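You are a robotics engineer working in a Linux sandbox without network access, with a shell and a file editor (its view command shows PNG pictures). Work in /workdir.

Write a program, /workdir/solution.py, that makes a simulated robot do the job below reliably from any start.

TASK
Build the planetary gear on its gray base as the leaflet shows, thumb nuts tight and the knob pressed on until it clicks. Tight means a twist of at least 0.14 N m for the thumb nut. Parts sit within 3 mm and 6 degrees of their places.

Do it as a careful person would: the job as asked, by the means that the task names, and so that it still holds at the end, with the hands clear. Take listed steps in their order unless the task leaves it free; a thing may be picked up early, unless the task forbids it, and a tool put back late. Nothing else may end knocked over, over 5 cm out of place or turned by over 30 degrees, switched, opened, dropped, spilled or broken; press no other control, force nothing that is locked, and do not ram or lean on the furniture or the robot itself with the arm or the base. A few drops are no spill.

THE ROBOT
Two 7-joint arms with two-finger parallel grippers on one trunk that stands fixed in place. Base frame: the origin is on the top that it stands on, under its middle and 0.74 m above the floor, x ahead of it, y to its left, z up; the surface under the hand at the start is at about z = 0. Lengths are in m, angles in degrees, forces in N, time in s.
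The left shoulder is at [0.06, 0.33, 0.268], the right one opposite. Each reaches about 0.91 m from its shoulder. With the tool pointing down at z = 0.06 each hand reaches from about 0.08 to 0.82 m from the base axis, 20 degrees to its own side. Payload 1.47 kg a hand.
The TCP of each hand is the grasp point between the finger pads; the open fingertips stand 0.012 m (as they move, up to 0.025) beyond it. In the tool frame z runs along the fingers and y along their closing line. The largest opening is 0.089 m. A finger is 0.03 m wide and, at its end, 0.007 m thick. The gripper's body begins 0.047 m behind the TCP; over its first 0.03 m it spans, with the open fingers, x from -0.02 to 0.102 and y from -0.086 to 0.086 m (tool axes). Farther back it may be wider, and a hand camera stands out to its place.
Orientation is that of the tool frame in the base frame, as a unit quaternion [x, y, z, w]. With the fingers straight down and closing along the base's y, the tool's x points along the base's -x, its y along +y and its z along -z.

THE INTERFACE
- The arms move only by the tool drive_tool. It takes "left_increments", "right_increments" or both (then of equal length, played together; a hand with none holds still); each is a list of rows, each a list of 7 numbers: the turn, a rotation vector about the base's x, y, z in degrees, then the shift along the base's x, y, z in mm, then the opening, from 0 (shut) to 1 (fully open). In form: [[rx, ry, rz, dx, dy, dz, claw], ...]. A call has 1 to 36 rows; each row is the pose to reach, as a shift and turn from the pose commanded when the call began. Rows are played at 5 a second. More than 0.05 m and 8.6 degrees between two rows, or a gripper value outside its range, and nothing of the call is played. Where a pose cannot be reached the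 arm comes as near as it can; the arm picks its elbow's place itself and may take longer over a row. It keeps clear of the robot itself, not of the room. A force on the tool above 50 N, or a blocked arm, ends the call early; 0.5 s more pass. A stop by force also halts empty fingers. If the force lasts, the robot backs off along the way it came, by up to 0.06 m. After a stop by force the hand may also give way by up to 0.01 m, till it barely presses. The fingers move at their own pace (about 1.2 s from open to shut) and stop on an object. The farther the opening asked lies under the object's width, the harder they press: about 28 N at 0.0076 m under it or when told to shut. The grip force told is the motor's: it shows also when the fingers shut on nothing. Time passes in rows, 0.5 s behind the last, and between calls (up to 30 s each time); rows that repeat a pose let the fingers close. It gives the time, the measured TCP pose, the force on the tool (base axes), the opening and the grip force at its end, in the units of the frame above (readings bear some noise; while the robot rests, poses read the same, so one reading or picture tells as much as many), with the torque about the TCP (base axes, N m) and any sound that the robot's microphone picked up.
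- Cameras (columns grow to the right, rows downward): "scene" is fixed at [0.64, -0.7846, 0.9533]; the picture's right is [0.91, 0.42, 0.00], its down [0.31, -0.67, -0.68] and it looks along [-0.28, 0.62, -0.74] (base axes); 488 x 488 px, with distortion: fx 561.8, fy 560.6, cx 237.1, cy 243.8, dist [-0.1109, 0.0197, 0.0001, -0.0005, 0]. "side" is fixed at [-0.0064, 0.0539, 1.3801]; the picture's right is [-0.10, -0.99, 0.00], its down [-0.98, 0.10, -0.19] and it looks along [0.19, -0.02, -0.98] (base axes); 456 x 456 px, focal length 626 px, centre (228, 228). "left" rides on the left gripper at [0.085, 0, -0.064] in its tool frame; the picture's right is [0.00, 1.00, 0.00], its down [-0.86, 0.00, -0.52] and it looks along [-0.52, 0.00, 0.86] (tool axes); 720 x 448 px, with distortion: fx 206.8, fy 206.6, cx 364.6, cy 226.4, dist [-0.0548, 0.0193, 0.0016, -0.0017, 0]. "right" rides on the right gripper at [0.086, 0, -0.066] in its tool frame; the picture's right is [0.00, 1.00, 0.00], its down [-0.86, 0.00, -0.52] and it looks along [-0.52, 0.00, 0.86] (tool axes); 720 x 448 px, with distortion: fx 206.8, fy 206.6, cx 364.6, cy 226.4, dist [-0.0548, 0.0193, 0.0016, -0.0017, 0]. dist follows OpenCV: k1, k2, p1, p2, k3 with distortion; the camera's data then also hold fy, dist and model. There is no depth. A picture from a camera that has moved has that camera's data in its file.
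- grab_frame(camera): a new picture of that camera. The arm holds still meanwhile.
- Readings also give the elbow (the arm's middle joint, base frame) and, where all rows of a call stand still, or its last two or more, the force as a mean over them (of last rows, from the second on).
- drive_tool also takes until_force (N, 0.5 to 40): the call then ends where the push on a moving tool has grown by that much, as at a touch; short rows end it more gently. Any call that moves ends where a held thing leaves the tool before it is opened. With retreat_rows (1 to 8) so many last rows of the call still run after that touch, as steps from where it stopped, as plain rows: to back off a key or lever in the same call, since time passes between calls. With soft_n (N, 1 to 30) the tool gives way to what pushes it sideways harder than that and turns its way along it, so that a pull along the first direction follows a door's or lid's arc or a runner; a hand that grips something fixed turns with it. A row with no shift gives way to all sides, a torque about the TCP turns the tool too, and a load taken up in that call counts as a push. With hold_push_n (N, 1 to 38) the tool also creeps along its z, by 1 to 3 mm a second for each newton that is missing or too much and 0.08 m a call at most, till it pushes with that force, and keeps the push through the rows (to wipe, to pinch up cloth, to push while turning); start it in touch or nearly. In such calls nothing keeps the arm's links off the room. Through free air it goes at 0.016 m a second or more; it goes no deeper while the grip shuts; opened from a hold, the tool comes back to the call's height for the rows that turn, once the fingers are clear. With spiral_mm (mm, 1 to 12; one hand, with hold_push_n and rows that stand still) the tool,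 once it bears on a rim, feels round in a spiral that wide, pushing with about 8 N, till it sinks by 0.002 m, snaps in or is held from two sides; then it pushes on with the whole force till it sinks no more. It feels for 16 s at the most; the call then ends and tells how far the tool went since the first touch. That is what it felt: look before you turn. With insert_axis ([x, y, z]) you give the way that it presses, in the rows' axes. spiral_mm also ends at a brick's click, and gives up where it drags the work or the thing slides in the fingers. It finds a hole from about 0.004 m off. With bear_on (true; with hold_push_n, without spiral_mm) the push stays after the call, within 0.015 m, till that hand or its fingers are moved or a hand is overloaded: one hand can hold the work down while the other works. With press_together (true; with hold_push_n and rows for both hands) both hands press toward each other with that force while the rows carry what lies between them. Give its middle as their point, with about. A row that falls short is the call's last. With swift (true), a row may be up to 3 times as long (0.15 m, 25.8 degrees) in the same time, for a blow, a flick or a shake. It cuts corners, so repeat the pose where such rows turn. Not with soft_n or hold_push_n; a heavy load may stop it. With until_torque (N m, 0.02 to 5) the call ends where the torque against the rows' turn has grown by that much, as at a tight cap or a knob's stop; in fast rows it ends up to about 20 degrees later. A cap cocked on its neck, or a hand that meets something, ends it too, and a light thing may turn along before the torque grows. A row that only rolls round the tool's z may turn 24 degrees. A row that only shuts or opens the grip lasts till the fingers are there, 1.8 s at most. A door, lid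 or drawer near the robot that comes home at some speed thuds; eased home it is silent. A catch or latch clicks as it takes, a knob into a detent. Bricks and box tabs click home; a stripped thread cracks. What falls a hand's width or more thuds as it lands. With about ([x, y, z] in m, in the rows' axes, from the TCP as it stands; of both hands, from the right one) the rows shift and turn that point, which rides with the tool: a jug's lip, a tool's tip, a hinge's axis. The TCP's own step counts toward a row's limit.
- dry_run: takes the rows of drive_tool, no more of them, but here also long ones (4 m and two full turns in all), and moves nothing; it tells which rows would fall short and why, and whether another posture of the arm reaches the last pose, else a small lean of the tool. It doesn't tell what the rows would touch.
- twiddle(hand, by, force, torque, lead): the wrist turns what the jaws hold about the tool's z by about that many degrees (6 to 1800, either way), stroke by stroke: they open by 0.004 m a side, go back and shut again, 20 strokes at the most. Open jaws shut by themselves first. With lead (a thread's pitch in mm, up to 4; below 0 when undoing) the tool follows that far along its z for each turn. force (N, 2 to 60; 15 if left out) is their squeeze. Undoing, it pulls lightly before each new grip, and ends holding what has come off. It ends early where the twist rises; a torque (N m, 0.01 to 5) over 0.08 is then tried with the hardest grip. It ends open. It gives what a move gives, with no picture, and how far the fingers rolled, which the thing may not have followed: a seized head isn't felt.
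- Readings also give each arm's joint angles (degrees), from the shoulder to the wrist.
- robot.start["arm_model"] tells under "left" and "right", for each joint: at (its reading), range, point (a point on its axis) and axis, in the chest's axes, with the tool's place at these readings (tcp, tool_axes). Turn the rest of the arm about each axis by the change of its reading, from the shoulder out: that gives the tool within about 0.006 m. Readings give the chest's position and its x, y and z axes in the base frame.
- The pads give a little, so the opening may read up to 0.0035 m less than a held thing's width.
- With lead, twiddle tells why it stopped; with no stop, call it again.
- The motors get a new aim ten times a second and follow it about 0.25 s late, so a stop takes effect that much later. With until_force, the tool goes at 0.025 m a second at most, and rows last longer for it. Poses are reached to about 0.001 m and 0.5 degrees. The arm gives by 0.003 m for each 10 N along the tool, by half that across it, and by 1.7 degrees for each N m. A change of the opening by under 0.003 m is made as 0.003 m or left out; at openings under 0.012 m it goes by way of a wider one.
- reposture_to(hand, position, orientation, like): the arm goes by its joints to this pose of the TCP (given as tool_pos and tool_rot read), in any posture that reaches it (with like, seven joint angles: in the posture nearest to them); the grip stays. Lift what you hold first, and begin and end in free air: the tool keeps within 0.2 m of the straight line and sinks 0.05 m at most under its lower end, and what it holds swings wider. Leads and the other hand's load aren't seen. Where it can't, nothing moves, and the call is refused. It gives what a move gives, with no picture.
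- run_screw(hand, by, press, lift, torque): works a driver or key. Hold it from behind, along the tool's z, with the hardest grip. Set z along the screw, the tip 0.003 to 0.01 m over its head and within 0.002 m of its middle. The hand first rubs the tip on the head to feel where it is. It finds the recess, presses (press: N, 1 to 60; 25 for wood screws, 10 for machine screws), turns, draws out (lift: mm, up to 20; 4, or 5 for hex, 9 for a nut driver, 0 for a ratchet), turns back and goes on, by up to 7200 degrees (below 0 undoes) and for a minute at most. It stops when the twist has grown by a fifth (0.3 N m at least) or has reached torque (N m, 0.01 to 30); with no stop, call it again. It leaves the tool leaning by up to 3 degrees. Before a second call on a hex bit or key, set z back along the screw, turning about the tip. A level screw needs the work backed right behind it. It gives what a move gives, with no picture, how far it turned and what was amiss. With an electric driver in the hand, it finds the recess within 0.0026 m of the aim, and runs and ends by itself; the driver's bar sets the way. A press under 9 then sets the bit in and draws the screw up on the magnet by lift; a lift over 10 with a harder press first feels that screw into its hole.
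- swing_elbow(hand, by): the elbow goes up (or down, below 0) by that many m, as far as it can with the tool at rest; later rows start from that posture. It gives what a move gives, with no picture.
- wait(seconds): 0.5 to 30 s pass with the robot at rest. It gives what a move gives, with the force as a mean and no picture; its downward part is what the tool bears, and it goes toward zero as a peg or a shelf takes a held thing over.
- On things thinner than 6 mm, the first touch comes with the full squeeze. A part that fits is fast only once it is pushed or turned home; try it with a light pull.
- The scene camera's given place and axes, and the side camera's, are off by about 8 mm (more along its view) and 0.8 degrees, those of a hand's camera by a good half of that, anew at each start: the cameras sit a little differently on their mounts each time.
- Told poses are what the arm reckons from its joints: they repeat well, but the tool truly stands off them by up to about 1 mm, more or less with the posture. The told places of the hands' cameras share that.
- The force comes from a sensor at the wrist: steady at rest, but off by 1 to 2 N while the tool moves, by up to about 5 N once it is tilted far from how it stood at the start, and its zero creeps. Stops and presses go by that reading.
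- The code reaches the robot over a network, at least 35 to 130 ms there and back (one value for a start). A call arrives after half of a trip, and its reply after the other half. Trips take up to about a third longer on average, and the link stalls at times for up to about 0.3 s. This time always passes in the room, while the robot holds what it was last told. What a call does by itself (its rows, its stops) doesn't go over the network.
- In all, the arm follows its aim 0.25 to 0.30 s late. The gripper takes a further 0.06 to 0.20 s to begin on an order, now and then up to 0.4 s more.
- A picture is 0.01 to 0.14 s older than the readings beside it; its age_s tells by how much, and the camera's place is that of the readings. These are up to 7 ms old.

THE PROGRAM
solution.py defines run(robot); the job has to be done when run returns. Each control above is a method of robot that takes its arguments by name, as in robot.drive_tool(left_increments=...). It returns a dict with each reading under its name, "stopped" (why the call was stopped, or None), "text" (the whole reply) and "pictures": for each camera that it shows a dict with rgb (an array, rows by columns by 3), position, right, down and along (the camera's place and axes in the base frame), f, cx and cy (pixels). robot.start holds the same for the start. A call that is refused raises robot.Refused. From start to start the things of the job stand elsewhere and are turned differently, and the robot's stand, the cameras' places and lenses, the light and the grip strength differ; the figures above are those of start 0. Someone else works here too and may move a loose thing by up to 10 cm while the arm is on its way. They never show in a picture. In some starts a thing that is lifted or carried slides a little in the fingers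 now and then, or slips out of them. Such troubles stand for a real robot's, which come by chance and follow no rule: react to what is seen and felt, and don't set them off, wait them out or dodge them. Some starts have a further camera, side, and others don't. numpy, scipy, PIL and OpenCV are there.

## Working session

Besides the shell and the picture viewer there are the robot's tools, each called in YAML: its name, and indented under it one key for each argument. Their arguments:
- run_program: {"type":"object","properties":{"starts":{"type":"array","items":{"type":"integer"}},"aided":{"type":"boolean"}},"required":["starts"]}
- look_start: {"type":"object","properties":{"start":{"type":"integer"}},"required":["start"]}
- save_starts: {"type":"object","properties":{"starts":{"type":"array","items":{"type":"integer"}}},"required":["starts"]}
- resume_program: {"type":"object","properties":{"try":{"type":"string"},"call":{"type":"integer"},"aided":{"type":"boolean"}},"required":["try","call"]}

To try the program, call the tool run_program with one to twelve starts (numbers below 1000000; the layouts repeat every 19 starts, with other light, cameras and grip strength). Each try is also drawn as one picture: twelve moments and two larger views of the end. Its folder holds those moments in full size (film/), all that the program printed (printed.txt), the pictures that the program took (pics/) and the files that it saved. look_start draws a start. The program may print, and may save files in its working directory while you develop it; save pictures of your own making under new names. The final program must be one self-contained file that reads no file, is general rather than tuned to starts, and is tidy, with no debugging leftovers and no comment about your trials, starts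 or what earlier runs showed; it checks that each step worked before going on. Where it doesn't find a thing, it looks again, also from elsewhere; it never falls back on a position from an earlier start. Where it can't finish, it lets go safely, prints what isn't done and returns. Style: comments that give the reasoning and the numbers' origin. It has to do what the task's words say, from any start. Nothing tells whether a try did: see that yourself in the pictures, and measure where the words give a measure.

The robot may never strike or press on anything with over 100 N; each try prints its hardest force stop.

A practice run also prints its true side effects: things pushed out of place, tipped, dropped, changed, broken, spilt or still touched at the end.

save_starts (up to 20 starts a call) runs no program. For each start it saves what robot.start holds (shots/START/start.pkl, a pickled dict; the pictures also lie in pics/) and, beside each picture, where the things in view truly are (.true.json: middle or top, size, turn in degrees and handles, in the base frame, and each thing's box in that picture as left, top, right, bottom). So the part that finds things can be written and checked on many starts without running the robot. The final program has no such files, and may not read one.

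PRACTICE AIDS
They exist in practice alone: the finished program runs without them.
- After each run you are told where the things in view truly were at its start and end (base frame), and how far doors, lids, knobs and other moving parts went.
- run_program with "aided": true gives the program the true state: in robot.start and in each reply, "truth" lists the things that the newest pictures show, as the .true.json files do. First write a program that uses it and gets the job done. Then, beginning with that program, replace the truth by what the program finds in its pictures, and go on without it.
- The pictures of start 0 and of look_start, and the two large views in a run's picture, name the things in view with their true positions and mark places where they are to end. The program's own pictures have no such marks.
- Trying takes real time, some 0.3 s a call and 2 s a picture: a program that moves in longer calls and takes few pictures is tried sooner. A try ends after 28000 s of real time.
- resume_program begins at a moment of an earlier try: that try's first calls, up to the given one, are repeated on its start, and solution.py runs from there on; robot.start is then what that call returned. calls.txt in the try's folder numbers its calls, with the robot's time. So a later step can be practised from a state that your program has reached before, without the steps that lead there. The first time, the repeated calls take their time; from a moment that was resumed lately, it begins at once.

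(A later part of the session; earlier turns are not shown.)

```bash
cd /workdir && cat src/c_view.py src/d_base.py
```

```text
# ---------------------------------------------------------------------------------------------
# Pictures
# ---------------------------------------------------------------------------------------------

FINGER_ROW, BODY_ROW = 250, 350     # the fingers show below the first row, the gripper's body below the second


def sample(image, uv):
    """The image's values at the pixels uv (any shape); zero outside."""
    flat = np.asarray(uv, np.float32).reshape(-1, 2)
    # cv2.remap takes maps of under 32768 a side, so the list is folded into rows.
    grid = np.zeros((len(flat) // 256 + 1, 256, 2), np.float32)
    grid.reshape(-1, 2)[:len(flat)] = flat
    out = cv2.remap(image, grid, None, cv2.INTER_LINEAR, borderValue=0)
    return out.reshape((-1,) + image.shape[2:])[:len(flat)].reshape(uv.shape[:-1] + image.shape[2:])


class View:
    """One picture of a hand camera, with the camera's place."""

    def __init__(self, picture, mount):
        self.focal = np.array([picture["f"], picture.get("fy", picture["f"])])
        self.middle = np.array([picture["cx"], picture["cy"]])
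        self.dist = np.array(picture.get("dist", [0.0] * 5), float)
        axes = Rotation.from_matrix([picture["right"], picture["down"], picture["along"]]).as_matrix()
        self.told = np.array(picture["position"], float), axes
        self.remount(mount)
        self.rgb = np.asarray(picture["rgb"], np.float32)
        # Logarithms make contrasts independent of the light; the 12 keeps the grain of black down.
        r, g, b = cv2.split(np.log(cv2.GaussianBlur(self.rgb, (0, 0), 0.6) + 12))
        self.tone = cv2.merge([(r + g + b) / 3, r - g, b - (r + g) / 2])    # light, red, blue
        gx, gy = (cv2.Sobel(self.tone, -1, *d) / 8 for d in ((1, 0), (0, 1)))
        xx, yy, xy = (gx * gx).sum(2), (gy * gy).sum(2), (gx * gy).sum(2)
        # Edge direction as the doubled angle, so that an edge counts whichever side is lighter.
        # Its length levels off at 1 from a slope of about 3 % a pixel, well above the grain.
        self.lines = cv2.merge([xx - yy, 2 * xy]) / (xx + yy + 0.03 ** 2)[..., None]
        self.sharp = np.uint8(np.linalg.norm(self.lines, axis=2) > 0.5)
        self.busy = cv2.dilate(self.sharp, np.ones((13, 13)))
        self.table = np.median(self.tone[:FINGER_ROW:4, 100:-100:4].reshape(-1, 3), 0)
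        self.clear = np.zeros(xx.shape, np.uint8)
        self.clear[4:FINGER_ROW, 4:-4] = 1

    def spare_fingers(self, pos, rot, gap):
        """With a calibrated camera all of the picture can be used but the fingers themselves."""
        self.clear[4:BODY_ROW, 4:-4] = 1
        tip = np.interp(gap, [40 * MM, FULL_GAP], [TIP, 13 * MM]) / MM
        # Pad, backing and link of a finger, each as (half width, y beyond the gap, z) of its corners.
        pad = [(15.5, y, z) for y in (-0.3, 8) for z in (tip + 0.5, tip - 45)]
        backing = [(9, 2, tip - 8), (9, 15, tip - 8), (13, 2, tip - 45), (13, 21, tip - 45)]
        link = [(13, 2, tip - 40), (13, 21, tip - 40), (17, 2, -50), (17, 66, -50)]
        for side in (-1, 1):
            for piece in (pad, backing, link):
                corners = np.array([(k * x, side * (gap / MM / 2 + y), z) for x, y, z in piece for k in (-1, 1)])
                uv = self.project(pos + rot.apply(corners * MM))
                cv2.fillConvexPoly(self.clear, cv2.convexHull(np.round(uv).astype(np.int32)), 0)

    def discount(self, things):
        """Leaves only those edges as sharp, and only their surroundings as busy, that none of these things accounts for."""
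        drawn = np.zeros_like(self.clear)
        for thing in things:
            u, v = np.round(thing.edges(self)[1]).astype(int).T
            drawn[v, u] = 1
        self.open = (self.clear > 0) & (cv2.dilate(drawn, np.ones((7, 7))) == 0)
        self.sharp *= cv2.erode(self.clear, np.ones((5, 5))) * self.open
        self.busy = np.uint8(cv2.blur(np.float32(self.sharp), (13, 13)) > 0.05)

    def remount(self, mount):
        """Applies a correction of the told place: shift and turn (rad) in the camera's axes."""
        place, axes = self.told
        self.place = place + mount[:3] @ axes
        self.axes = Rotation.from_rotvec(mount[3:6]).as_matrix() @ axes

    def project(self, points):
        x, y, depth = np.tensordot(self.axes, points - self.place, (1, -1))
        x, y = np.clip(np.array([x, y]) / np.maximum(depth, 1e-3), -3, 3)
        k1, k2, p1, p2, k3 = self.dist
        r2 = x * x + y * y
        s = 1 + r2 * (k1 + r2 * (k2 + r2 * k3))
        bent = [x * s + 2 * p1 * x * y + p2 * (r2 + 2 * x * x), y * s + 2 * p2 * x * y + p1 * (r2 + 2 * y * y)]
        return np.stack(bent, -1) * self.focal + self.middle

    def cast(self, uv, z):
        """Where the rays through the pixels uv meet the level plane at height z."""
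        plain = (np.asarray(uv, float).reshape(-1, 1, 2) - self.middle) / self.focal
        xy = cv2.undistortPoints(plain, np.eye(3), self.dist).reshape(-1, 2)
        rays = at(xy, 1.0) @ self.axes
        return self.place + rays * ((z - self.place[2]) / np.minimum(rays[:, 2], -1e-3))[:, None]

    def shows(self, uv):
        """Which pixels lie in the picture and aren't hidden by the hand."""
        return sample(self.clear, uv) > 0

    def coloured(self, colour):
        """Which pixels lie within a colour's bounds."""
        return cv2.inRange(self.tone, self.table + colour[0], self.table + colour[1]) > 0

    def painted(self, uv, colour):
        """Whether most of the pixels along uv's last axis but one lie within a colour's bounds."""
        tone = sample(self.tone, uv) - self.table
        return ((tone > colour[0]) & (tone < colour[1])).all(-1).mean(-1) > 0.55

    def normals(self, points, tangents):
        """The pixels of edge points and the unit normals of their edges in the picture."""
        uv = self.project(points)
        along = unit(self.project(points + tangents * 0.1 * MM) - uv)
        return uv, np.stack([along[..., 1], -along[..., 0]], -1)

    def agreement(self, uv, normals):
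        """Per point: 1 on an edge that runs as expected, 0 on plain ground, -1 on one across."""
        nx, ny = normals[..., 0], normals[..., 1]
        lines = sample(self.lines, uv)
        return lines[..., 0] * (nx * nx - ny * ny) + lines[..., 1] * 2 * nx * ny

    def snap(self, uv, normals, reach):
        """Moves each pixel along its normal, by reach pixels at most, onto the sharpest edge."""
        steps = np.arange(-reach - 2, reach + 2.01, 0.25)
        across = np.stack([normals[:, 1], -normals[:, 0]], -1)
        # Three neighbouring profiles are averaged against the grain.
        profile = sum(sample(self.rgb, (uv + k * across)[:, None] + normals[:, None] * steps[:, None])
                      for k in (-0.7, 0, 0.7)) / 3
        slope = np.linalg.norm(gaussian_filter1d(profile, 2.5, axis=1, order=1), axis=2)[:, 7:-7]
        slope *= 4 / (profile.mean((1, 2)) + 12)[:, None]
        peak = (slope[:, 1:-1] >= slope[:, :-2]) & (slope[:, 1:-1] > slope[:, 2:])
        merit = slope[:, 1:-1] * peak * np.exp(-0.5 * (steps[8:-8] / reach) ** 2)
        rows, i = np.arange(len(uv)), merit.argmax(1) + 1
        a, b, c = slope[rows, i - 1], slope[rows, i], slope[rows, i + 1]
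        shift = steps[i + 7] + 0.125 * (c - a) / np.maximum(2 * b - a - c, 1e-9)
        return uv + normals * shift[:, None], (merit.max(1) > 0) & (b > 0.03)


# ---------------------------------------------------------------------------------------------
# The base
# ---------------------------------------------------------------------------------------------

BASE_HALF, BASE_TOP = 75 * MM, 18 * MM
PIN_CIRCLE, STUD_CIRCLE = 33.75 * MM, 38 * MM
MIDDLE, PIN_HOLES, STUDS = np.zeros((1, 2)), polar(PIN_CIRCLE, [0, 120, 240]), polar(STUD_CIRCLE, [60, 180, 300])


def find_square(view):
    """Searches a picture for the base's outline. Gives (merit, x, y, yaw); the base scores over 0.5."""
    step = 2 * MM
    half = round(BASE_HALF / step)
    grid = np.mgrid[-230:231, -230:231].transpose(1, 2, 0) * step
    best = (0.0, 0.0, 0.0, 0.0)
    for yaw in range(-45, 45, 3):
        xy = view.place[:2] + grid @ spin(yaw).as_matrix()[:2, :2].T
        uv = view.project(at(xy, BASE_TOP))
        seen = cv2.erode(view.shows(uv).astype(np.float32), np.ones((3, 3)))
        top = sample(view.tone, uv)
        # The base is darker than the table or, where it has a sheen, at least bluer.
        slate = top @ np.float32([-1, -1, 2])
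        sides = []
        for axis in (0, 1):
            slope = np.clip(np.gradient(slate, axis=axis) / 0.04, -1, 1) * seen
            for sign in (1, -1):
                # A side is straight for 110 mm (55 cells). The told height of the camera may be
                # 6 % off, which moves each side by 2 cells.
                run = cv2.blur(sign * slope + 0.6 * (1 - seen), (55, 1) if axis == 0 else (1, 55))
                run = cv2.dilate(run, np.ones((5, 1) if axis == 0 else (1, 5)))
                sides.append(np.roll(run, sign * half, axis))
        # It is of one colour, unlike the leaflets and the other kit's tray, and mostly in view.
        colour = cv2.blur(top[..., 1:], (64, 64))
        spread = np.sqrt(np.abs(cv2.blur(top[..., 1:] ** 2, (64, 64)) - colour ** 2).sum(2))
        merit = (np.min(sides, 0) + np.mean(sides, 0)) / 2 * cv2.blur(seen, (75, 75)) - 2 * spread
        i = np.unravel_index(cv2.GaussianBlur(merit, (0, 0), 1.5).argmax(), merit.shape)
        best = max(best, (float(merit[i]), *xy[i], yaw))
    return best


def circle(radius, z, count, middle=(0.0, 0.0)):
    """Points of a level circle and their tangents."""
    angles = (np.arange(count) + 0.5) * 360 / count
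    return at(middle + polar(radius, angles), z), at(polar(1, angles + 90), 0.0)


def base_edges():
    """Edge points of the base's top in its own frame: 80 of the sides, then the pocket and the holes."""
    run = np.linspace(-60 * MM, 60 * MM, 20)[:, None]
    edges = [(at(polar(BASE_HALF, a) + run * polar(1, a + 90), BASE_TOP), at(0 * run + polar(1, a + 90), 0.0))
             for a in (0, 90, 180, 270)]
    edges += [circle(11.7 * MM, BASE_TOP, 24)]
    edges += [circle(4.5 * MM, BASE_TOP, 12, polar(PIN_CIRCLE, a)) for a in (0, 120, 240)]
    return [np.concatenate(e) for e in zip(*edges)]


def calibrate(views, base, depth):
    """Fits the camera's mount and the base's place to pictures taken all round the base.

    depth is a first guess of the mount's error along the view, where it is largest. Gives the
    mount, the base as (x, y, yaw) and the share of the outline that the fit meets.
    """
    def placed(p):
        points, tangents = base_edges()
        turn = spin(math.degrees(p[8]))
        return turn.apply(points) + at(p[6:8], 0.0), turn.apply(tangents)

    def misses(p, found):
        points, out = placed(p)[0], []
        for view, (use, uv, normals) in zip(views, found):
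            view.remount(p[:6])
            out.append(((view.project(points[use]) - uv) * normals).sum(1))
        return np.concatenate(out)

    p = np.array([0, 0, depth, 0, 0, 0, base[0], base[1], math.radians(base[2])])
    prior = p.copy()
    spread = np.array([5, 5, 15, 10, 10, 10, 1e3, 1e3, 1e5]) * MM
    for reach in (22, 14, 8, 4, 2, 1.5):
        for view in views:
            view.remount(p[:6])
        if reach == 2:      # the outline has four turns; the pins' holes tell which one it is
            turns = [p + np.eye(9)[8] * k * math.pi / 2 for k in (0, 1, 2, -1)]
            p = max(turns, key=lambda q: sum(v.agreement(*v.normals(*placed(q)))[104:].sum() for v in views))
        points, tangents = placed(p)
        found = []
        for view in views:
            uv, normals = view.normals(points, tangents)
            edge, use = view.snap(uv, normals, reach)
            use &= view.shows(uv) & ((np.arange(len(uv)) < 80) | (reach <= 2))
            found.append((use, edge[use], normals[use]))
        p = least_squares(lambda q: np.r_[misses(q, found), 0.3 * (q - prior) / spread], p, x_scale=MM,
                          loss="cauchy", f_scale=max(0.3, reach / 6), max_nfev=25).x
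    met = (np.abs(misses(p, found)) < 0.7).sum() / sum(v.shows(v.project(points)).sum() for v in views)
    return p[:6], np.array([p[6], p[7], wrap(math.degrees(p[8]))]), met



def find_leaflet(views, base):
    """The leaflet's lower edge, the one long line ahead of the base that all pictures put at the same place on the table.

    Gives how well it shows, how far ahead of the base's middle it runs, and its slope.
    """
    ahead, slope, left = np.mgrid[0.18:0.34:MM, -0.1:0.1:0.01, -0.17:0.17:30j]
    total, count = 0.0, 10
    for view in views:
        uv, normals = view.normals(at(base + np.stack([ahead + slope * left, left], -1), 0.0), Y)
        total += (view.agreement(uv, normals) * view.shows(uv)).sum(2)
        count += view.shows(uv).sum(2)
    i = np.unravel_index((total / count).argmax(), total.shape)
    return (total / count)[i], ahead[i][0] - 5 * MM, slope[i][0]     # the line is printed 5 mm from the edge
```

```bash
cd /workdir && cat src/e_shape.py
```

```text
# ---------------------------------------------------------------------------------------------
# The parts' shapes
# ---------------------------------------------------------------------------------------------

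class Tier:
    """An upright prism between two heights, in mm.

    It is round, or has so many lobes, given as (angle, radius) from the middle of a lobe to the
    middle of the gap beside it.
    """

    def __init__(self, low, high, outline, lobes=0):
        self.low, self.high, self.lobes = low * MM, high * MM, lobes
        if lobes:
            half = np.array(outline, float)
            one = np.r_[half[:0:-1] * [-1, 1], half[:-1]]
            corners = np.concatenate([polar(one[:, 1], one[:, 0] + k * 360 / lobes) for k in range(lobes)])
        else:
            corners = polar(outline, np.arange(0, 360, 2))
        self.corners = np.r_[corners, corners[:1]] * MM
        self.lengths = np.r_[0, np.cumsum(np.linalg.norm(np.diff(self.corners, axis=0), axis=1))]
        xy = self.along(np.linspace(0, self.lengths[-1], 4000))
        self.radii = np.interp(np.arange(1441) / 4 - 180, np.degrees(np.arctan2(xy[:, 1], xy[:, 0])),
                               np.hypot(*xy.T), period=360)
        self.radius = self.radii.max()
        self.toothed = lobes >= 12 and np.ptp(self.radii) > 3 * MM

    def along(self, lengths):
        return np.stack([np.interp(lengths, self.lengths, c) for c in self.corners.T], -1)

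    def edges(self, eye, spacing, hollow):
        """Its rims and the upright lines that show to an eye, as (points, tangents)."""
        count = round(self.lengths[-1] / spacing)
        lengths = (np.arange(count) + 0.5) * self.lengths[-1] / count
        xy, ahead = self.along(lengths), self.along(lengths + 0.2 * MM) - self.along(lengths - 0.2 * MM)
        away, z = np.hypot(*eye[:2]), np.arange(self.low + spacing / 2, self.high, spacing)
        sideways = away / max(abs(eye[2] - self.high), MM)
        # The far rim of teeth lies in their shade and hardly shows.
        levels = (self.low, self.high) if self.lobes < 12 else (self.high if eye[2] > self.low else self.low,)
        lines = []
        if self.toothed:    # seen from the side, teeth show by their tips and not by their rims
            levels = levels if sideways < 2 else ()
            lines = np.arange(self.lobes) * 360 / self.lobes if sideways > 1.4 and not hollow else []
        elif not hollow and away > 2 * self.radius and sideways > (1.4 if self.lobes >= 12 else math.inf if self.lobes else 0.15):
            lines = bearing_of(eye) + np.array([-1, 1]) * math.degrees(math.acos(self.radius / away))   # where the sight grazes it
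        return ([(at(xy, level), at(unit(ahead), 0.0)) for level in levels]
                + [(at(polar(self.radius, angle + 0 * z), z), np.tile(Z, (len(z), 1))) for angle in lines])

    def holds(self, radius, angle, z, margin):
        edge = self.radii[(angle * 4 + 720.5).astype(int)] if self.lobes else self.radius
        return (radius < edge + margin) & (z > self.low - margin) & (z < self.high + margin)


def teeth(count, *flank):
    """A gear's outline for Tier, from the (radius, half width) of a tooth at its tip down to its root."""
    corners = [(math.degrees(math.asin(width / radius)), radius) for radius, width in flank]
    return [(0, flank[0][0]), *corners, (180 / count, flank[-1][0])], count


class Shape:
    """A kind of part, standing upright on its own origin.

    hollows are cut out of the tiers; marks are further circles (x, y, z, radius) that show on it.
    paint is a circle (radius, z) on which its colour shows, and colour the bounds of that colour
    against the table's, as (light, red, blue) in View.tone.
    """

    def __init__(self, name, paint, colour, tiers, hollows=(), marks=()):
        self.name, self.tiers, self.hollows, self.colour = name, tiers, hollows, np.array(colour).T
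        self.radius, self.height = max(t.radius for t in tiers), max(t.high for t in tiers)
        self.lobes = max(t.lobes for t in [*tiers, *hollows])
        self.period = 360 / (self.lobes or 1)
        self.spacing = float(np.clip(self.radius / 20, 0.8 * MM, 2 * MM))
        self.marks = [circle(r * MM, z * MM, round(6.3 * r * MM / self.spacing), np.array([x, y]) * MM)
                      for x, y, z, r in marks]
        self.paint = circle(paint[0] * MM, paint[1] * MM, 9)[0]
        self.posts = np.array([(0, 0, z, t.radius) for t in tiers
                               for z in np.linspace(t.low, t.high, 2 + int((t.high - t.low) / (12 * MM)))])
        grid = np.mgrid[-1:1:14j, -1:1:14j, 0.05:0.95:8j].reshape(3, -1).T * [self.radius, self.radius, self.height]
        self.flesh = grid[self.solid(grid)]     # points spread through it
        self.drawn = {}

    def solid(self, points):
        where = np.hypot(points[..., 0], points[..., 1]), np.degrees(np.arctan2(points[..., 1], points[..., 0])), points[..., 2]
        return (np.any([t.holds(*where, -0.1 * MM) for t in self.tiers], 0)
                & ~np.any([t.holds(*where, 0.1 * MM) for t in self.hollows], 0))

    def edges(self, eye):
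        """Points and tangents of the edges that an eye sees, all in the part's own frame."""
        edges = [edge for t in [*self.tiers, *self.hollows] for edge in t.edges(eye, self.spacing, t in self.hollows)]
        points, tangents = map(np.concatenate, zip(*edges, *self.marks))
        steps = np.r_[0.8 * MM, np.arange(2 * MM, 20 * MM + 1.2 * self.height, 2 * MM)]
        seen = ~self.solid(points[:, None] + unit(eye - points)[:, None] * steps[:, None]).any(1)
        return points[seen], tangents[seen]

    def sketches(self, sights):
        """48 of the edge points that show from far off, with their tangents, for some directions of sight.

        Like directions share one sketch, so which one belongs to each sight is given as well.
        """
        rough = np.round(sights * 4)
        codes, first, which = np.unique(rough @ [81, 9, 1], return_index=True, return_inverse=True)
        for code, sight in zip(codes, rough[first]):
            if code not in self.drawn:
                edges = np.array(self.edges(unit(sight) * 0.25 + Z * self.height / 2))
                self.drawn[code] = edges[:, np.linspace(0, edges.shape[1] - 1, 48).astype(int)]
        return np.array([self.drawn[code] for code in codes]), which

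    def depth(self, rot):
        """How far the part, turned so, reaches below its origin."""
        up = rot.apply(Z)[2]
        return max(t.radius * math.sqrt(max(1 - up * up, 0)) - z * up for t in self.tiers for z in (t.low, t.high))


def ring_of(radius, first, z, size):
    return [(*polar(radius / MM, first + k * 120), z, size) for k in range(3)]


# The sizes are measured in pictures and by the fingers' opening; the tooth counts are the leaflet's.
# The bounds of the colours are those seen under many lights, with a margin.
STEEL, IVORY = [(-1.2, 1), (-0.08, 0.08), (-0.16, 0.16)], [(-0.7, 0.7), (-0.03, 0.09), (-0.2, 0.02)]
BLACK, BRASS = [(-2.5, -0.3), (-0.1, 0.1), (-0.12, 0.2)], [(-1.6, 0.8), (-0.05, 0.45), (-1.3, -0.22)]
BEARING = Shape("bearing", (7.7, 11), [(-1.5, 0.4), (-0.4, 0.02), (0.1, 0.9)],
                [Tier(0, 11, 11)], [Tier(0, 11, 4)], [(0, 0, 11, 9), (0, 0, 11, 6.2)])
PIN = Shape("pin", (2, 46), STEEL, [Tier(0, 46, 4)])
BUSHING = Shape("bushing", (8, 4), BRASS, [Tier(0, 4, 10), Tier(4, 20, 6)], [Tier(0, 20, 4)])
PLANET = Shape("planet gear", (13, 12), IVORY,
               [Tier(0, 12, *teeth(15, (20.6, 0.55), (18.75, 1.45), (17, 1.9), (15.7, 1.9))), Tier(12, 20, 10)],
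               [Tier(0, 20, 6.25)])
SUN = Shape("sun gear", (10, 22), STEEL,
            [Tier(0, 10, 4), Tier(10, 22, *teeth(12, (16.9, 0.55), (15, 1.45), (13.3, 1.9), (11.9, 1.9))),
             Tier(22, 30, 8), Tier(30, 64, 4)])
RING = Shape("ring gear", (61, 18), [(-1.5, 0.3), (-0.7, -0.3), (0.5, 1.0)], [Tier(0, 18, 66)],
             [Tier(0, 16, *teeth(42, (54.8, 0.8), (52.5, 1.9), (50.4, 3.0))), Tier(16, 18, 56)])
SPACER = Shape("spacer", (5, 26), BLACK, [Tier(0, 26, 6.9)], [Tier(0, 26, 3.1)])
CARRIER = Shape("carrier", (27, 6), [(-1.7, 0.3), (0.6, 1.4), (-1.0, -0.3)],
                [Tier(0, 6, [(0, 41.9), (3, 41.8), (56, 48.9), (60, 49.1)], 3), Tier(6, 17, 13)], [Tier(0, 17, 4.5)],
                ring_of(PIN_CIRCLE, 0, 6, 4.5) + ring_of(STUD_CIRCLE, 60, 6, 3.5))
NUT = Shape("thumb nut", (7, 22), BRASS, [Tier(0, 3, 9.5), Tier(3, 11, 5.2), Tier(11, 22, 10.4)], [Tier(0, 22, 2.8)])
KNOB = Shape("knob", (10, 22), BLACK, [Tier(0, 6, 10.7), Tier(6, 22, [(0, 14.8), (3, 14.7), (12, 14.1), (15, 14)], 12)])
RACK_HOLES = (-14.4, 25.6, 65.6, -60.1)     # the last one has no pin
RACK_PINS = np.array([[x, 0, 6] for x in RACK_HOLES[:3]]) * MM
RACK = Shape("rack", (13, 20.5), [(-0.6, 0.7), (0.01, 0.08), (-0.2, -0.045)],
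             [Tier(0, 20.5, [(0, 87.7), (14.08, 90.42), (90, 22)], 2)], marks=[(x, 0, 20.5, 4.2) for x in RACK_HOLES])
BASE = Shape("base", (0, 18), STEEL, [Tier(0, 18, [(0, 75), (40, 97.9), (45, 97.5)], 4)])
STUD = Shape("stud", (2, 39), STEEL, [Tier(0, 39, 2.9)])
RING.posts = np.c_[polar(58, np.arange(0, 360, 10)), [(18, 8.5)] * 36] * MM
RACK.posts = np.array([(x, 0, 20.5, 22.5) for x in range(-66, 67, 12)]
                      + [(x, y, 20.5, 10) for x in (-80, 80) for y in (-14, 14)]) * MM
BASE.posts = np.array([(0, 0, 18, 66)] + [(x, y, 18, 16) for x in range(-60, 61, 12) for y in range(-60, 61, 12)
                                          if 60 in (abs(x), abs(y))]) * MM
KINDS = [BEARING, BUSHING, PLANET, SUN, RING, SPACER, CARRIER, NUT, KNOB, RACK]


class Thing:
    """A part with its pose: the middle of its underside, and its turn. It stands among others that may hide it."""

    def __init__(self, shape, pos, rot, among=()):
        self.shape, self.pos, self.rot, self.among = shape, np.array(pos, float), rot, among
        self.merit = 0.0        # how well its edges showed
        self.rank = 1.0         # how far it is believed against another claim to its spot
        self.hole = None        # for a pin in the rack, which hole it is in

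    @property
    def yaw(self):
        return bearing_of(self.rot.apply(X))

    @property
    def axis(self):
        return self.rot.apply(Z)

    @property
    def middle(self):
        return self.pos + self.axis * self.shape.height / 2

    @property
    def tilt(self):
        return math.degrees(math.acos(np.clip(self.axis[2], -1, 1)))

    @property
    def bottom(self):
        return self.pos[2] - self.shape.depth(self.rot)

    @property
    def stands(self):
        """Whether it stands upright on the table."""
        return self.axis[2] > 0.9999 and abs(self.pos[2]) < MM

    def moved(self, by=0.0):
        return Thing(self.shape, self.pos + by, self.rot, self.among)

    def within(self, pos, rot):
        """The same part in the frame that has this pose."""
        return Thing(self.shape, rot.inv().apply(self.pos - pos), rot.inv() * self.rot)

    def out_of(self, pos, rot):
        """The same part, so far given in the frame that has this pose, in the outer frame."""
        return Thing(self.shape, pos + rot.apply(self.pos), rot * self.rot)

    def posts(self):
        """Upright cylinders (x, y, radius, top) that enclose it."""
        points = self.pos + self.rot.apply(self.shape.posts[:, :3])
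        radii = self.shape.posts[:, 3]
        return np.c_[points[:, :2], radii, points[:, 2] + radii * np.linalg.norm(self.axis[:2])]

    def sunk(self, others):
        """The largest share of its bulk, or of another's, that would take up the same room."""
        near = [other for other in others
                if np.linalg.norm(other.middle - self.middle) < other.shape.radius + self.shape.radius + 50 * MM]
        return max((b.shape.solid(b.rot.inv().apply(a.pos + a.rot.apply(a.shape.flesh) - b.pos)).mean()
                    for other in near for a, b in ((self, other), (other, self))), default=0.0)

    def hides(self, points, eye):
        sights = points[:, None] + unit(eye - points)[:, None] * np.arange(1, 90, 2)[:, None] * MM - self.pos
        sights = sights @ self.rot.as_matrix()
        inside = (np.abs(sights[..., :2]) < self.shape.radius).all(-1) & (sights[..., 2] < self.shape.height)
        inside[inside] = self.shape.solid(sights[inside])
        return inside.any(1)

    def edges(self, view):
        """Its edges that show in a picture: points, their pixels, the normals there, and their share of all."""
        points, tangents = self.shape.edges(self.rot.inv().apply(view.place - self.pos))
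        points = self.pos + self.rot.apply(points)
        uv, normals = view.normals(points, self.rot.apply(tangents))
        seen = view.shows(uv)
        for other in self.among:
            if np.linalg.norm(other.pos - self.pos) < other.shape.radius + self.shape.radius + 60 * MM:
                seen[seen] = ~other.hides(points[seen], view.place)
        return points[seen], uv[seen], normals[seen], seen.mean()

    def fit(self, views, freedoms, reaches=(2.5, 1.5, 1.2)):
        """Moves the part so that its edges meet those of the pictures, and scores the match.

        freedoms are the motions allowed, as rows of a shift and a turn (rad) about the part's
        origin; the length of each says how far off the pose may be that way. reaches are the
        distances, in pixels, over which an edge is sought in each round.
        """
        freedoms, moved = np.array(freedoms), np.zeros(len(freedoms))
        for reach in reaches:
            slopes, misses = [np.zeros((0, len(freedoms)))], [np.zeros(0)]
            for view in views:
                points, uv, normals, _ = self.edges(view)
                if len(uv):
                    edge, met = view.snap(uv, normals, reach)
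                    met &= view.agreement(edge, normals) > 0.2
                    shifts = freedoms[:, None, :3] + np.cross(freedoms[:, None, 3:], points - self.pos)
                    slopes.append(((view.project(points + 0.01 * shifts) - uv) * normals).sum(2).T[met] * 100)
                    misses.append(((edge - uv) * normals).sum(1)[met])
            slopes, misses, step = np.concatenate(slopes), np.concatenate(misses), 0 * moved
            for scale in (reach, reach / 2, reach / 3):     # stray edges count for less and less
                weighted = slopes.T / (1 + ((slopes @ step - misses) / scale) ** 2)
                step = np.linalg.solve(weighted @ slopes + np.eye(len(step)), weighted @ misses - moved)
            moved += step
            self.pos = self.pos + (step @ freedoms)[:3]
            self.rot = Rotation.from_rotvec((step @ freedoms)[3:]) * self.rot
        self.merit = self.score(views)
        return self

    def score(self, views):
        """From 0 on bare ground to 1 where every edge shows."""
        if self.shape is PIN and self.tilt > 45:
            return self.streak(views)
        total, count = 0.0, 5
        for view in views:
            _, uv, normals, _ = self.edges(view)
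            if len(uv):
                edge, met = view.snap(uv, normals, 1.2)
                total += (met * np.exp(-((edge - uv) ** 2).sum(1)) * np.maximum(view.agreement(edge, normals), 0)).sum()
                count += len(uv)
        return float(total / count)

    def stands_out(self, views):
        """How much denser unexplained edges lie within its outline than round it; about 0.5 for a lone part."""
        scores = []
        for view in views:
            inside = np.zeros_like(view.clear)
            for tier in self.shape.tiers:
                points = self.pos + self.rot.apply(np.r_[at(tier.corners, tier.low), at(tier.corners, tier.high)])
                cv2.fillConvexPoly(inside, cv2.convexHull(np.round(view.project(points)).astype(np.int32)), 1)
            inside, rim, around = (cv2.dilate(inside, np.ones((size, size))) > 0 for size in (3, 7, 25))
            if (inside & view.open).sum() > 30:
                scores.append(view.sharp[inside & view.open].mean() - 2 * view.sharp[around & ~rim].mean())
        return float(sum(scores) / max(len(scores), len(views) / 2))

    def streak(self, views):
        """The score of a lying pin, which shows less by its outline than by the gleam along it.

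        Unlike the edge of some larger thing, that ends with the pin, and the ground is the same on both sides.
        """
        along = np.r_[np.linspace(2, 44, 12), np.linspace(50, 66, 5), np.linspace(-20, -4, 5)] * MM
        scores = []
        for view in views:
            uv, normals = view.normals(self.pos + along[:, None] * self.axis, self.axis)
            across = normals * view.focal[0] * MM / np.linalg.norm(self.middle - view.place)
            lines = np.max([view.agreement(uv + k * across, normals) for k in np.linspace(-3.5, 3.5, 7)], 0)
            step = np.abs(sample(view.tone, uv + 7 * across) - sample(view.tone, uv - 7 * across)).sum(1)
            if view.shows(uv[:12]).mean() > 0.7:
                scores.append(lines[:12].mean() - max(lines[12:17].mean(), lines[17:].mean()) - 0.8 * np.median(step[:12]))
        return float(sum(scores) / max(len(scores), len(views) / 2))


def shift(direction, size):
    return np.r_[np.asarray(direction, float) * size, 0, 0, 0]


def turn(axis, angle):
    return np.r_[0, 0, 0, np.asarray(axis, float) * math.radians(angle)]


STEEPEST = 1.2      # tangent of the most slanting sight at which a part is still told well
WIDE = (4, 3, 2, 1.5, 1.2)      # reaches for the fit of a pose that is only roughly known
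ON_A_LEVEL = [shift(X, 3 * MM), shift(Y, 3 * MM), turn(Z, 5)]
ANYHOW = [shift(axis, 3 * MM) for axis in (X, Y, Z)] + [turn(axis, 8) for axis in (X, Y, Z)]


def spins(shape):
    """A part's turns about its axis, in steps that move its outline by about 2 mm, 4 mm for the largest."""
    steps = math.ceil(math.radians(shape.period) * min(shape.radius, 40 * MM) / (2 * MM)) if shape.lobes else 1
    return [spin(k * shape.period / steps) for k in range(steps)]


def candidates(view, shape, rots, level, allowed, most=8):
    """Searches a picture for parts of one kind, turned in one of the ways rots, that rest at this level.

    All rots have the same tilt. allowed tells which places for a part's middle count.
    """
    stride = 4 if shape is RACK else 2
    half = Z * shape.height / 2
    pixels = np.argwhere(view.clear[::stride, ::stride])[:, ::-1] * stride
    middles = view.cast(pixels, level + shape.depth(rots[0]) + rots[0].apply(half)[2])
    sights = unit(view.place - middles)
    keep = (sights[:, 2] > math.cos(math.atan(STEEPEST))) & allowed(middles)
    # Most of the picture is ruled out by having no edges of the part's colour nearby.
    size = 2 * round(view.focal[0] * shape.radius / view.place[2]) + 7
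    keep &= sample(cv2.blur(np.float32(view.coloured(shape.colour) * view.busy), (size, size)), pixels) > 0.05
    middles, sights = middles[keep], sights[keep]
    best, which = np.zeros(len(middles)), np.zeros(len(middles), int)
    for k, rot in enumerate(rots):
        if k == 0 or (rot.apply(Z) - rots[k - 1].apply(Z)).any():
            uv = view.project(middles[:, None] + rot.apply(shape.paint - half))
            likely = np.flatnonzero(view.painted(uv, shape.colour) & (sample(view.busy, uv).mean(1) > 0.5))
        if len(likely):
            sketches, kind = shape.sketches(sights[likely] @ rot.as_matrix())
            sketches, places = sketches @ rot.as_matrix().T, likely
            for step in (6, 2, 1):      # a few of the points are enough to rule out most places
                points, tangents = sketches[:, :, step // 2::step][kind].transpose(1, 0, 2, 3)
                scores = view.agreement(*view.normals(middles[places, None] - rot.apply(half) + points, tangents)).mean(1)
                good = scores > 0.25 - 0.02 * (step - 1)
                places, kind, scores = places[good], kind[good], scores[good]
            which[places[scores > best[places]]] = k
            best[places] = np.maximum(best[places], scores)
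    found = []
    while len(found) < most and best.max(initial=0) > 0.25:
        i = best.argmax()
        found.append(Thing(shape, middles[i] - rots[which[i]].apply(half), rots[which[i]]))
        found[-1].merit = best[i]
        best[np.linalg.norm(middles - middles[i], axis=1) < min(shape.radius, 20 * MM)] = 0
    return found


def tilted(shape, tilt):
    """All turns of a part whose axis is tilted so far, in steps that move its outline by about 3 mm."""
    count = max(1, round(math.sin(math.radians(tilt)) * math.pi * max(shape.height, 2 * min(shape.radius, 20 * MM)) / (3 * MM)))
    turns = spins(shape) if tilt < 30 or tilt > 150 else [spin(shape.period / 2)]    # on its side it rests on two teeth
    return [Rotation.from_euler("ZY", [360 * k / count, tilt], degrees=True) * rot for k in range(count) for rot in turns]


def triangulate(thing, seer, views):
    """Slides a part along one view's line of sight to where the others agree best."""
    if thing.shape is PIN and thing.tilt > 45:      # its outline is too faint for that
        thing.merit = thing.streak(views)
        return thing
    sight = seer.place - thing.middle
    shifts = np.outer(np.arange(-30, 31, 2) * MM, sight / sight[2])
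    scores = np.zeros(len(shifts))
    for view in views:
        sketch = thing.shape.sketches(thing.rot.inv().apply(unit(view.place - thing.middle))[None])[0][0]
        points, tangents = sketch @ thing.rot.as_matrix().T
        uv, normals = view.normals(thing.pos + shifts[:, None] + points, tangents)
        scores += (view.agreement(uv, normals) * view.shows(uv)).mean(1) / len(views)
    scores[thing.bottom + shifts[:, 2] < -4 * MM] = -1
    thing.pos, thing.merit = thing.pos + shifts[scores.argmax()], scores.max()
    return thing


def by_colour(shape, views, allowed):
    """Rough poses of the ring or the carrier, however they lie: each is the only thing of its colour.

    In every picture their outer rims have to lie on that colour, and near where it ends. Poses are
    drawn at random, each time round the best of the last draw, till they do.
    """
    misses, middles = [], []
    for view in views:
        patch = cv2.morphologyEx(np.uint8(view.coloured(shape.colour)), cv2.MORPH_OPEN, np.ones((3, 3)))
        patch = cv2.morphologyEx(patch, cv2.MORPH_CLOSE, np.ones((15, 15)))     # over the carrier's holes
        outside, inside = (cv2.distanceTransform(side, cv2.DIST_L2, 3) for side in (1 - patch, patch))
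        misses.append((np.minimum(outside + 0.5 * inside, 30) - 3) * view.clear)    # a hidden point counts as 3 pixels off
        if (patch * view.clear).any():
            places = view.cast(np.argwhere(patch * view.clear)[::5, ::-1], 35 * MM)
            middles += list(places[allowed(places)])
    tier, random, found = shape.tiers[0], np.random.default_rng(0), []
    outline = tier.along(np.linspace(0, tier.lengths[-1], 30, endpoint=False))
    rims = np.r_[at(outline, tier.low), at(outline, tier.high)]
    for yaw in (0, 30, 60, 90) if len(middles) > 200 else ():
        mean, spread = np.r_[np.mean(middles, 0), 0, 0, yaw], np.array([20 * MM] * 3 + [12] * 3)
        for _ in range(30):
            poses = mean + spread * random.normal(size=(150, 6))
            rots = Rotation.from_rotvec(at(poses[:, 3:5], 0.0), degrees=True) * spin(poses[:, 5:])
            points = poses[:, None, :3] + rims @ rots.as_matrix().transpose(0, 2, 1)
            best = np.argsort(sum(sample(miss, view.project(points)).sum(1) for view, miss in zip(views, misses)))[:15]
            mean, spread = poses[best].mean(0), 0.6 * spread + 0.4 * poses[best].std(0)
        found.append(Thing(shape, poses[best[0], :3], rots[best[0]]))
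    return found
```

```bash
cd /workdir && cat src/g_cell.py
```

```text
# ---------------------------------------------------------------------------------------------
# Getting about the table
# ---------------------------------------------------------------------------------------------

class Cell:
    """Both arms, the room round them and what is known to stand on the table."""

    def __init__(self, robot):
        self.robot = robot
        self.arms = self.left, self.right = Arm(robot, "left"), Arm(robot, "right")
        self.base = None        # (x, y) of the base's middle
        self.base_in_doubt = False
        self.foot = 0.24, 0.0   # how far ahead of it the leaflet stands, and the slope of that line
        self.things = []        # what stands loose on the table
        self.missed = []        # what no longer stands where it stood
        self.seated = []        # the parts built in, in the base's frame
        self.racked = [0, 1, 2]     # which of the rack's holes still have a pin

    def short_of_leaflets(self, places):
        """How far places lie in front of the leaflets' foot, and how far beside the leaflets.

        This kit's is 0.43 m wide and faces the base; the other kit's begins 0.52 m to the right of it.
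        """
        ahead, left = (places[:, :2] - self.base).T
        front = np.where(left > -0.37, self.foot[0] + self.foot[1] * left, 0.24) - ahead
        return front, np.minimum(np.abs(left) - 0.215, left + 0.52)

    def clearance(self, pos, rot, gap, but=None, loose=True):
        """How near the hand comes to anything when it is lowered to this pose."""
        balls = hand_balls(gap)
        p, r = pos + rot.apply(balls[:, :3]), balls[:, 3]
        # The leaflets lean back by 30 degrees; the wall runs 0.5 m to the left of the base.
        front, beside = self.short_of_leaflets(p)
        leaflets, wall = np.maximum(front * 0.866 + p[:, 2] * 0.5, beside) - r, self.base[1] + 0.5 - p[:, 1] - r
        # Upright things as (x, y, radius, top): the table, the arms' columns and the mast with its clamp.
        posts = [(0, 0, 9, 0), *[(*arm.shoulder[:2], 0.07, 0.4) for arm in self.arms], (0, 0, 0.04, 2), (0.02, 0, 0.055, 0.11)]
        if loose:
            posts += [post for thing in self.things + self.built(self.left) if thing is not but for post in thing.posts()]
        x, y, radius, top = np.transpose(posts)[..., None]
        # Heights are known best, so room above a thing counts eightfold. The distance from the leaflets
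        # counts for less, and least on long moves, whose way the arm picks itself.
        room = np.maximum(np.hypot(p[:, 0] - x, p[:, 1] - y) - radius - r, 8 * (p[:, 2] - top - r))
        return float(min(room.min(), wall.min(), leaflets.min() / (3 if loose else 5)))

    def built(self, arm):
        """The base with its studs and all that is built on it, where this arm reckons them to be."""
        studs = [Thing(STUD, at(xy, BASE_TOP), spin(0)) for xy in STUDS]
        return [arm.base] + [thing.out_of(arm.base.pos, arm.base.rot) for thing in studs + self.seated]

    def way_is_free(self, arm, pos, rot):
        """Whether hand and elbow, on their arc round the shoulder, stay clear of leaflets and wall."""
        def state(p, r):
            b = arm.bearing(p)
            return np.array([arm.distance(p), b, p[2], (bearing_of(r.apply([0, 1, 0])) - 90 - b) % 360])

        way = [(at(arm.shoulder[:2] + polar(d, b), z), tool(b + turn))
               for d, b, z, turn in np.linspace(state(arm.aim, arm.aim_rot), state(pos, rot), 16)]
        room = [self.clearance(p, r, arm.aim_gap, loose=False) for p, r in way]
        bent = [arm.posture(p, tool(arm.bearing(p) + 180)) is None for p, _ in way]
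        return min(room) >= min(7 * MM, room[0], room[-1]) - MM and any(bent) <= (bent[0] or bent[-1])

    def go(self, arm, pos, rot):
        """Takes a hand to a pose above all loose things. Gives whether it got there."""
        other = self.right if arm is self.left else self.left
        if not other.parked:
            self.park(other)
        return self.swing(arm, pos, rot)

    def swing(self, arm, pos, rot):
        def drawn_in(p, r):
            inner = arm.within_reach(np.minimum(p, at(self.base + [0.1, 0.25], 1.0)), 0.33)
            return inner, spin(arm.bearing(inner) - arm.bearing(p)) * r

        arm.rise(min(TRAVEL_Z, pos[2]))
        if arm.posture(pos, rot) is None:
            return False
        stops = [(pos, rot)]
        if self.base is not None and not self.way_is_free(arm, pos, rot):
            stops = [drawn_in(arm.aim, arm.aim_rot), drawn_in(pos, rot)] + stops
        return [arm.travel(*stop) for stop in stops][-1]

    def park(self, arm):
        """Puts a hand high and to its own side, out of the other's way."""
        if self.base is None:
            y = 0.36 if arm is self.left else -0.42
        else:
            y = max(0.36, self.base[1] + 0.34) if arm is self.left else min(-0.42, self.base[1] - 0.7)
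        pos = arm.within_reach(np.array([0.27, y, 0.38]))
        arm.parked = self.swing(arm, pos, tool(arm.bearing(pos) - 25 * arm.sign))

    def hover(self, arm, xy, z, yaw):
        """Goes as near to an upright pose as the arm allows, and takes a picture there."""
        pos = arm.within_reach(at(xy, z))
        for change in (0, 15, -30):     # the wrist has a blind sector of 14 degrees
            rot = tool(yaw + change)
            if (self.base is None or self.clearance(pos, rot, arm.aim_gap, loose=False) > 0) and self.go(arm, pos, rot):
                return arm.view()
        return None

    def find_base(self):
        """Finds the base: in the first pictures, else from above the table."""
        best = max(find_square(View(self.robot.start["pictures"][arm.side], arm.mount)) for arm in self.arms)
        for arm, x, y in ((self.left, 0.36, 0.15), (self.left, 0.36, 0.34), (self.right, 0.36, -0.1),
                          (self.left, 0.48, 0.15), (self.right, 0.36, -0.35)):
            if best[0] > 0.85:
                break
            view = self.hover(arm, (x, y), 0.3, 0)
            best = max(best, find_square(view)) if view else best
        if best[0] < 0.7:
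            raise Stuck("the base was not found")
        self.base = np.array(best[1:3])
        self.left.wall = self.base[1] + 0.49
        return best[1:]

    def calibrate(self, arm, guess):
        """Calibrates one hand's camera on the base. Gives whether it worked."""
        views = []
        for quarter in range(4):
            yaw = arm.bearing(self.base) + 45 + 90 * quarter
            # Two heights tell a tilted camera from a shifted one. At the lower one the open
            # fingers are still 19 mm above the tallest loose part, the sun.
            for out, z in ((0.04, 0.15), (CAMERA_OUT, 0.095))[::1 if quarter % 2 == 0 else -1]:
                views.append(self.hover(arm, self.base + polar(out, yaw), z, yaw))
        views = [view for view in views if view]
        for depth in (0, -15 * MM, 15 * MM) if len(views) >= 4 else ():
            mount, base, met = calibrate(views, guess, depth)
            if met > 0.5:
                arm.mount, arm.base = mount, Thing(BASE, at(base, 0.0), spin(base[2]))
                merit, *foot = find_leaflet(views, base[:2])
                if merit > 0.55:
                    self.foot = foot
                return True
        return False

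    def base_stands(self, arm, view):
        """Whether a picture shows the base where it was. One picture tells its place to about 1 mm."""
        seen = arm.base.moved().fit([view], ON_A_LEVEL, (5, 3, 1.5, 1.2))
        off = np.linalg.norm(seen.pos - arm.base.pos) + STUD_CIRCLE * (seen.rot * arm.base.rot.inv()).magnitude()
        self.based = off, seen.merit
        return seen.merit > 0.25 and off < 1.8 * MM

    def follow_base(self):
        """Measures the base's place anew; it stands loose, and the twist on a nut can shift it."""
        arm, views = self.look_round(self.base)
        was = arm.base
        now = was.moved().fit(views, ON_A_LEVEL, (8, 5, 3, 1.5, 1.2))
        if now.merit < 0.3 and views:
            _, x, y, yaw = max(map(find_square, views))
            now = Thing(BASE, (x, y, 0), spin(was.yaw + wrap(yaw - was.yaw, 90))).fit(views, ON_A_LEVEL, (8, 5, 3, 1.5, 1.2))
        if now.merit < 0.3:
            raise Stuck("the base is no longer to be seen")
        for arm in self.arms:
            arm.base = Thing(BASE, arm.base.pos + now.pos - was.pos, spin(arm.base.yaw + now.yaw - was.yaw))
        self.base, self.base_in_doubt = self.left.base.pos[:2], False

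    def on_table(self, places):
        """Which places lie beside the base, short of the table's far end and not on a leaflet's pictures."""
        local = self.left.base.rot.inv().apply(places - self.left.base.pos)
        front, beside = self.short_of_leaflets(places)
        return (np.abs(local[:, :2]).max(1) > BASE_HALF) & (front > np.where(beside > -20 * MM, -0.17, -5 * MM))

    def note(self, view, kinds):
        """Brings the list of loose things up to date with a picture."""
        def slant(thing):
            return np.linalg.norm((thing.pos - view.place)[:2]) / view.place[2]

        old = [thing for thing in self.things if thing.shape in kinds and thing.stands and slant(thing) < STEEPEST]
        found = [thing for shape in kinds for thing in candidates(view, shape, spins(shape), 0.0, self.on_table)]
        # The rack's outline is the same either way round; its holes tell which way it lies.
        found += [Thing(RACK, thing.pos, spin(180) * thing.rot) for thing in found if thing.shape is RACK]
        for thing in found:
            thing.fit([view], ON_A_LEVEL, (6, 4, 1.5, 1.2) if thing.shape is RACK else (3, 2, 1.5, 1.2))
        anew = [Thing(thing.shape, thing.pos, thing.rot).fit([view], ON_A_LEVEL, (5, 3, 1.5, 1.2)) for thing in old]
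        found = [thing for thing in found + anew if thing.merit > LEAST_MERIT[thing.shape] and thing.edges(view)[3] > 0.45]
        for thing in found:     # a slanting or partial sight is less sure
            thing.rank = thing.merit - LEAST_MERIT[thing.shape] - 0.2 * slant(thing) - 0.3 * (1 - thing.edges(view)[3])
        # What is in plain view goes by this picture alone, unless it shows faintly, as in the hand's shadow.
        gone = [thing for thing, now in zip(old, anew) if slant(thing) < 0.7 and thing.edges(view)[3] > 0.9
                and not FAINT < now.merit / LEAST_MERIT[thing.shape] <= 1]
        kept = [thing for thing in self.things if thing.hole is None and thing not in gone]
        # Of all that claim one spot, the best seen is believed.
        self.things = []
        for thing in sorted(found + kept, key=lambda thing: -thing.rank):
            if not any(overlap(thing, other) for other in self.things):
                self.things.append(thing)
        self.missed += [thing for thing in gone if not any(overlap(thing, other) for other in self.things)]
        for rack in [thing for thing in self.things if thing.shape is RACK][:1]:
            self.things += self.pins(rack, self.racked)

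    @staticmethod
    def pins(rack, holes):
        pins = [Thing(PIN, rack.pos + rack.rot.apply(RACK_PINS[hole]), rack.rot, [rack]) for hole in holes]
        for pin, hole in zip(pins, holes):
            pin.hole, pin.rank = hole, 0.0
        return pins

    def spots(self, shift=0.0):
        """Places that cover the table round the base, each with the arm that looks there."""
        places = [(x + shift, self.base[1] + y + shift) for k, y in enumerate((-0.41, -0.19, 0.03, 0.25))
                  for x in (0.185, 0.345, 0.5)[::-1 if k % 2 else 1]]
        places.insert(3, (0.63, self.base[1] - 0.35 + shift))     # between the leaflets the table goes on
        return sorted(places, key=lambda xy: self.looker(xy) is self.left)

    def looker(self, xy):
        return self.left if self.left.distance(xy) < 0.62 and xy[1] > -0.15 else self.right

    def survey(self, shift=0.0):
        for xy in self.spots(shift):
            view = self.hover(self.looker(xy), xy, 0.15, 0)
            if view:
                self.note(view, KINDS)

    def look_round(self, xy):
        """Pictures of a place from four sides, and the arm that took them."""
        arm = self.looker(xy)
        views = [self.hover(arm, xy, TRAVEL_Z, arm.bearing(xy) + turn) for turn in (45, 135, 225, 315)]
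        return arm, [view for view in views if view]

    def search(self, shape, xy, arm, views, guesses=()):
        """Seeks a part that may lie anyhow near a place. Gives it or None. guesses are further poses to try."""
        def near(places, radius=0.14):
            return np.linalg.norm(places[:, :2] - xy, axis=1) < radius

        def resting(levels, tilts, allowed):
            most = 200 if shape is PIN else 6
            return [triangulate(thing, view, views) for view in views for level in levels for tilt in tilts
                    for thing in candidates(view, shape, tilted(shape, tilt), level, allowed, most)]

        def on_the_table():
            return resting([0.0], RESTS[shape], lambda places: near(places) & self.on_table(places))

        def on_other_things():
            if shape in (RING, CARRIER):
                rough = by_colour(shape, views, lambda places: near(places, 0.2) & (self.short_of_leaflets(places)[0] > 0))
                return [thing.fit(views, ANYHOW, (6, 4)) for thing in rough]
            return resting([BASE_TOP, 45 * MM], np.arange(0, 91 if shape in EITHER_WAY else 181, 22.5),
                           lambda places: near(places) & (np.linalg.norm(places[:, :2] - self.base, axis=1) < 0.1))

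        def judged(thing):
            # A chance fit lies on known things or among other edges. The gear has more edges than are modelled.
            weight = 0.3 if self.on_table(thing.middle[None])[0] else 0.15
            thing.merit += weight * (np.clip(thing.stands_out(views), -0.3, 0.6) - 0.1)
            return thing

        known = self.things + self.built(arm)
        for view in views:
            view.discount(known)
        found = [judged(Thing(shape, thing.pos, thing.rot, known).fit(views, ANYHOW, WIDE)) for thing in guesses]
        for rough in (on_the_table, on_other_things):
            distinct = []
            for thing in sorted(rough(), key=lambda thing: -thing.merit):
                if len(distinct) < 16 and not any(alike(thing, other) for other in distinct) and thing.sunk(known) < 0.3:
                    distinct.append(thing)
            found += [judged(settled(thing, views, known)) for thing in distinct]
            best = max(found, key=lambda thing: thing.merit, default=None)
            if best and best.merit > max(LEAST_MERIT[shape] + 0.1, 0.4):
                break
        return best


# Below these scores an outline is taken for chance. Teeth and bare steel show less clearly than the rest.
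LEAST_MERIT = {BEARING: 0.37, PIN: 0.2, BUSHING: 0.38, PLANET: 0.32, SUN: 0.32, RING: 0.33, SPACER: 0.5,
               CARRIER: 0.38, NUT: 0.46, KNOB: 0.48, RACK: 0.55}


FAINT = 0.6     # this share of the least score will do for a part that is expected at a place
# The tilts of its axis at which a part can rest on the table, from its sizes.
RESTS = {BEARING: (0, 90), PIN: (0, 90), BUSHING: (0, 104, 180), PLANET: (0, 90, 143, 180), SUN: (0, 38, 107),
         RING: (0,), SPACER: (0, 90), CARRIER: (0,), NUT: (0, 86, 180), KNOB: (0, 90, 180)}
EITHER_WAY = (BEARING, PIN, SPACER)     # both ends of these are alike


def overlap(one, other):
    a, b = one.posts(), other.posts()
    return (np.linalg.norm(a[:, None, :2] - b[:, :2], axis=2) < 0.7 * (a[:, None, 2] + b[:, 2])).any()


def alike(one, other):
    return np.linalg.norm(one.middle - other.middle) < 4 * MM and one.axis @ other.axis > 0.97


def settled(rough, views, known):
    """Fits a part to the pictures, and marks down a pose that it couldn't keep among the known things."""
    shape, rough.among = rough.shape, known
    fits = [rough.moved().fit(views, ANYHOW, WIDE)]
    fits[0].merit -= 0.04 if fits[0].moved(-Z * 5 * MM).sunk(known) > 0 else 0.25     # it has to rest on something
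    rest = min(RESTS[shape], key=lambda tilt: abs(tilt - rough.tilt))
    if abs(rest - rough.tilt) < 20 and rough.bottom < 10 * MM:
        tip = Rotation.from_rotvec(unit(np.cross(Z, rough.axis)) * (rest - rough.tilt), degrees=True)
        lying = Thing(shape, rough.pos, tip * rough.rot, known)
        lying.pos += rough.middle - lying.middle
        lying.pos[2] -= lying.bottom
        fits.append(lying.fit(views, ON_A_LEVEL + [turn(lying.axis, 5)] * (0 < rest < 180), WIDE))
    for fit in fits:    # a fit is good to some 2.5 mm in height
        fit.merit -= 2 * fit.moved(Z * 2.5 * MM).sunk(known)
    return max(fits, key=lambda fit: fit.merit)
```

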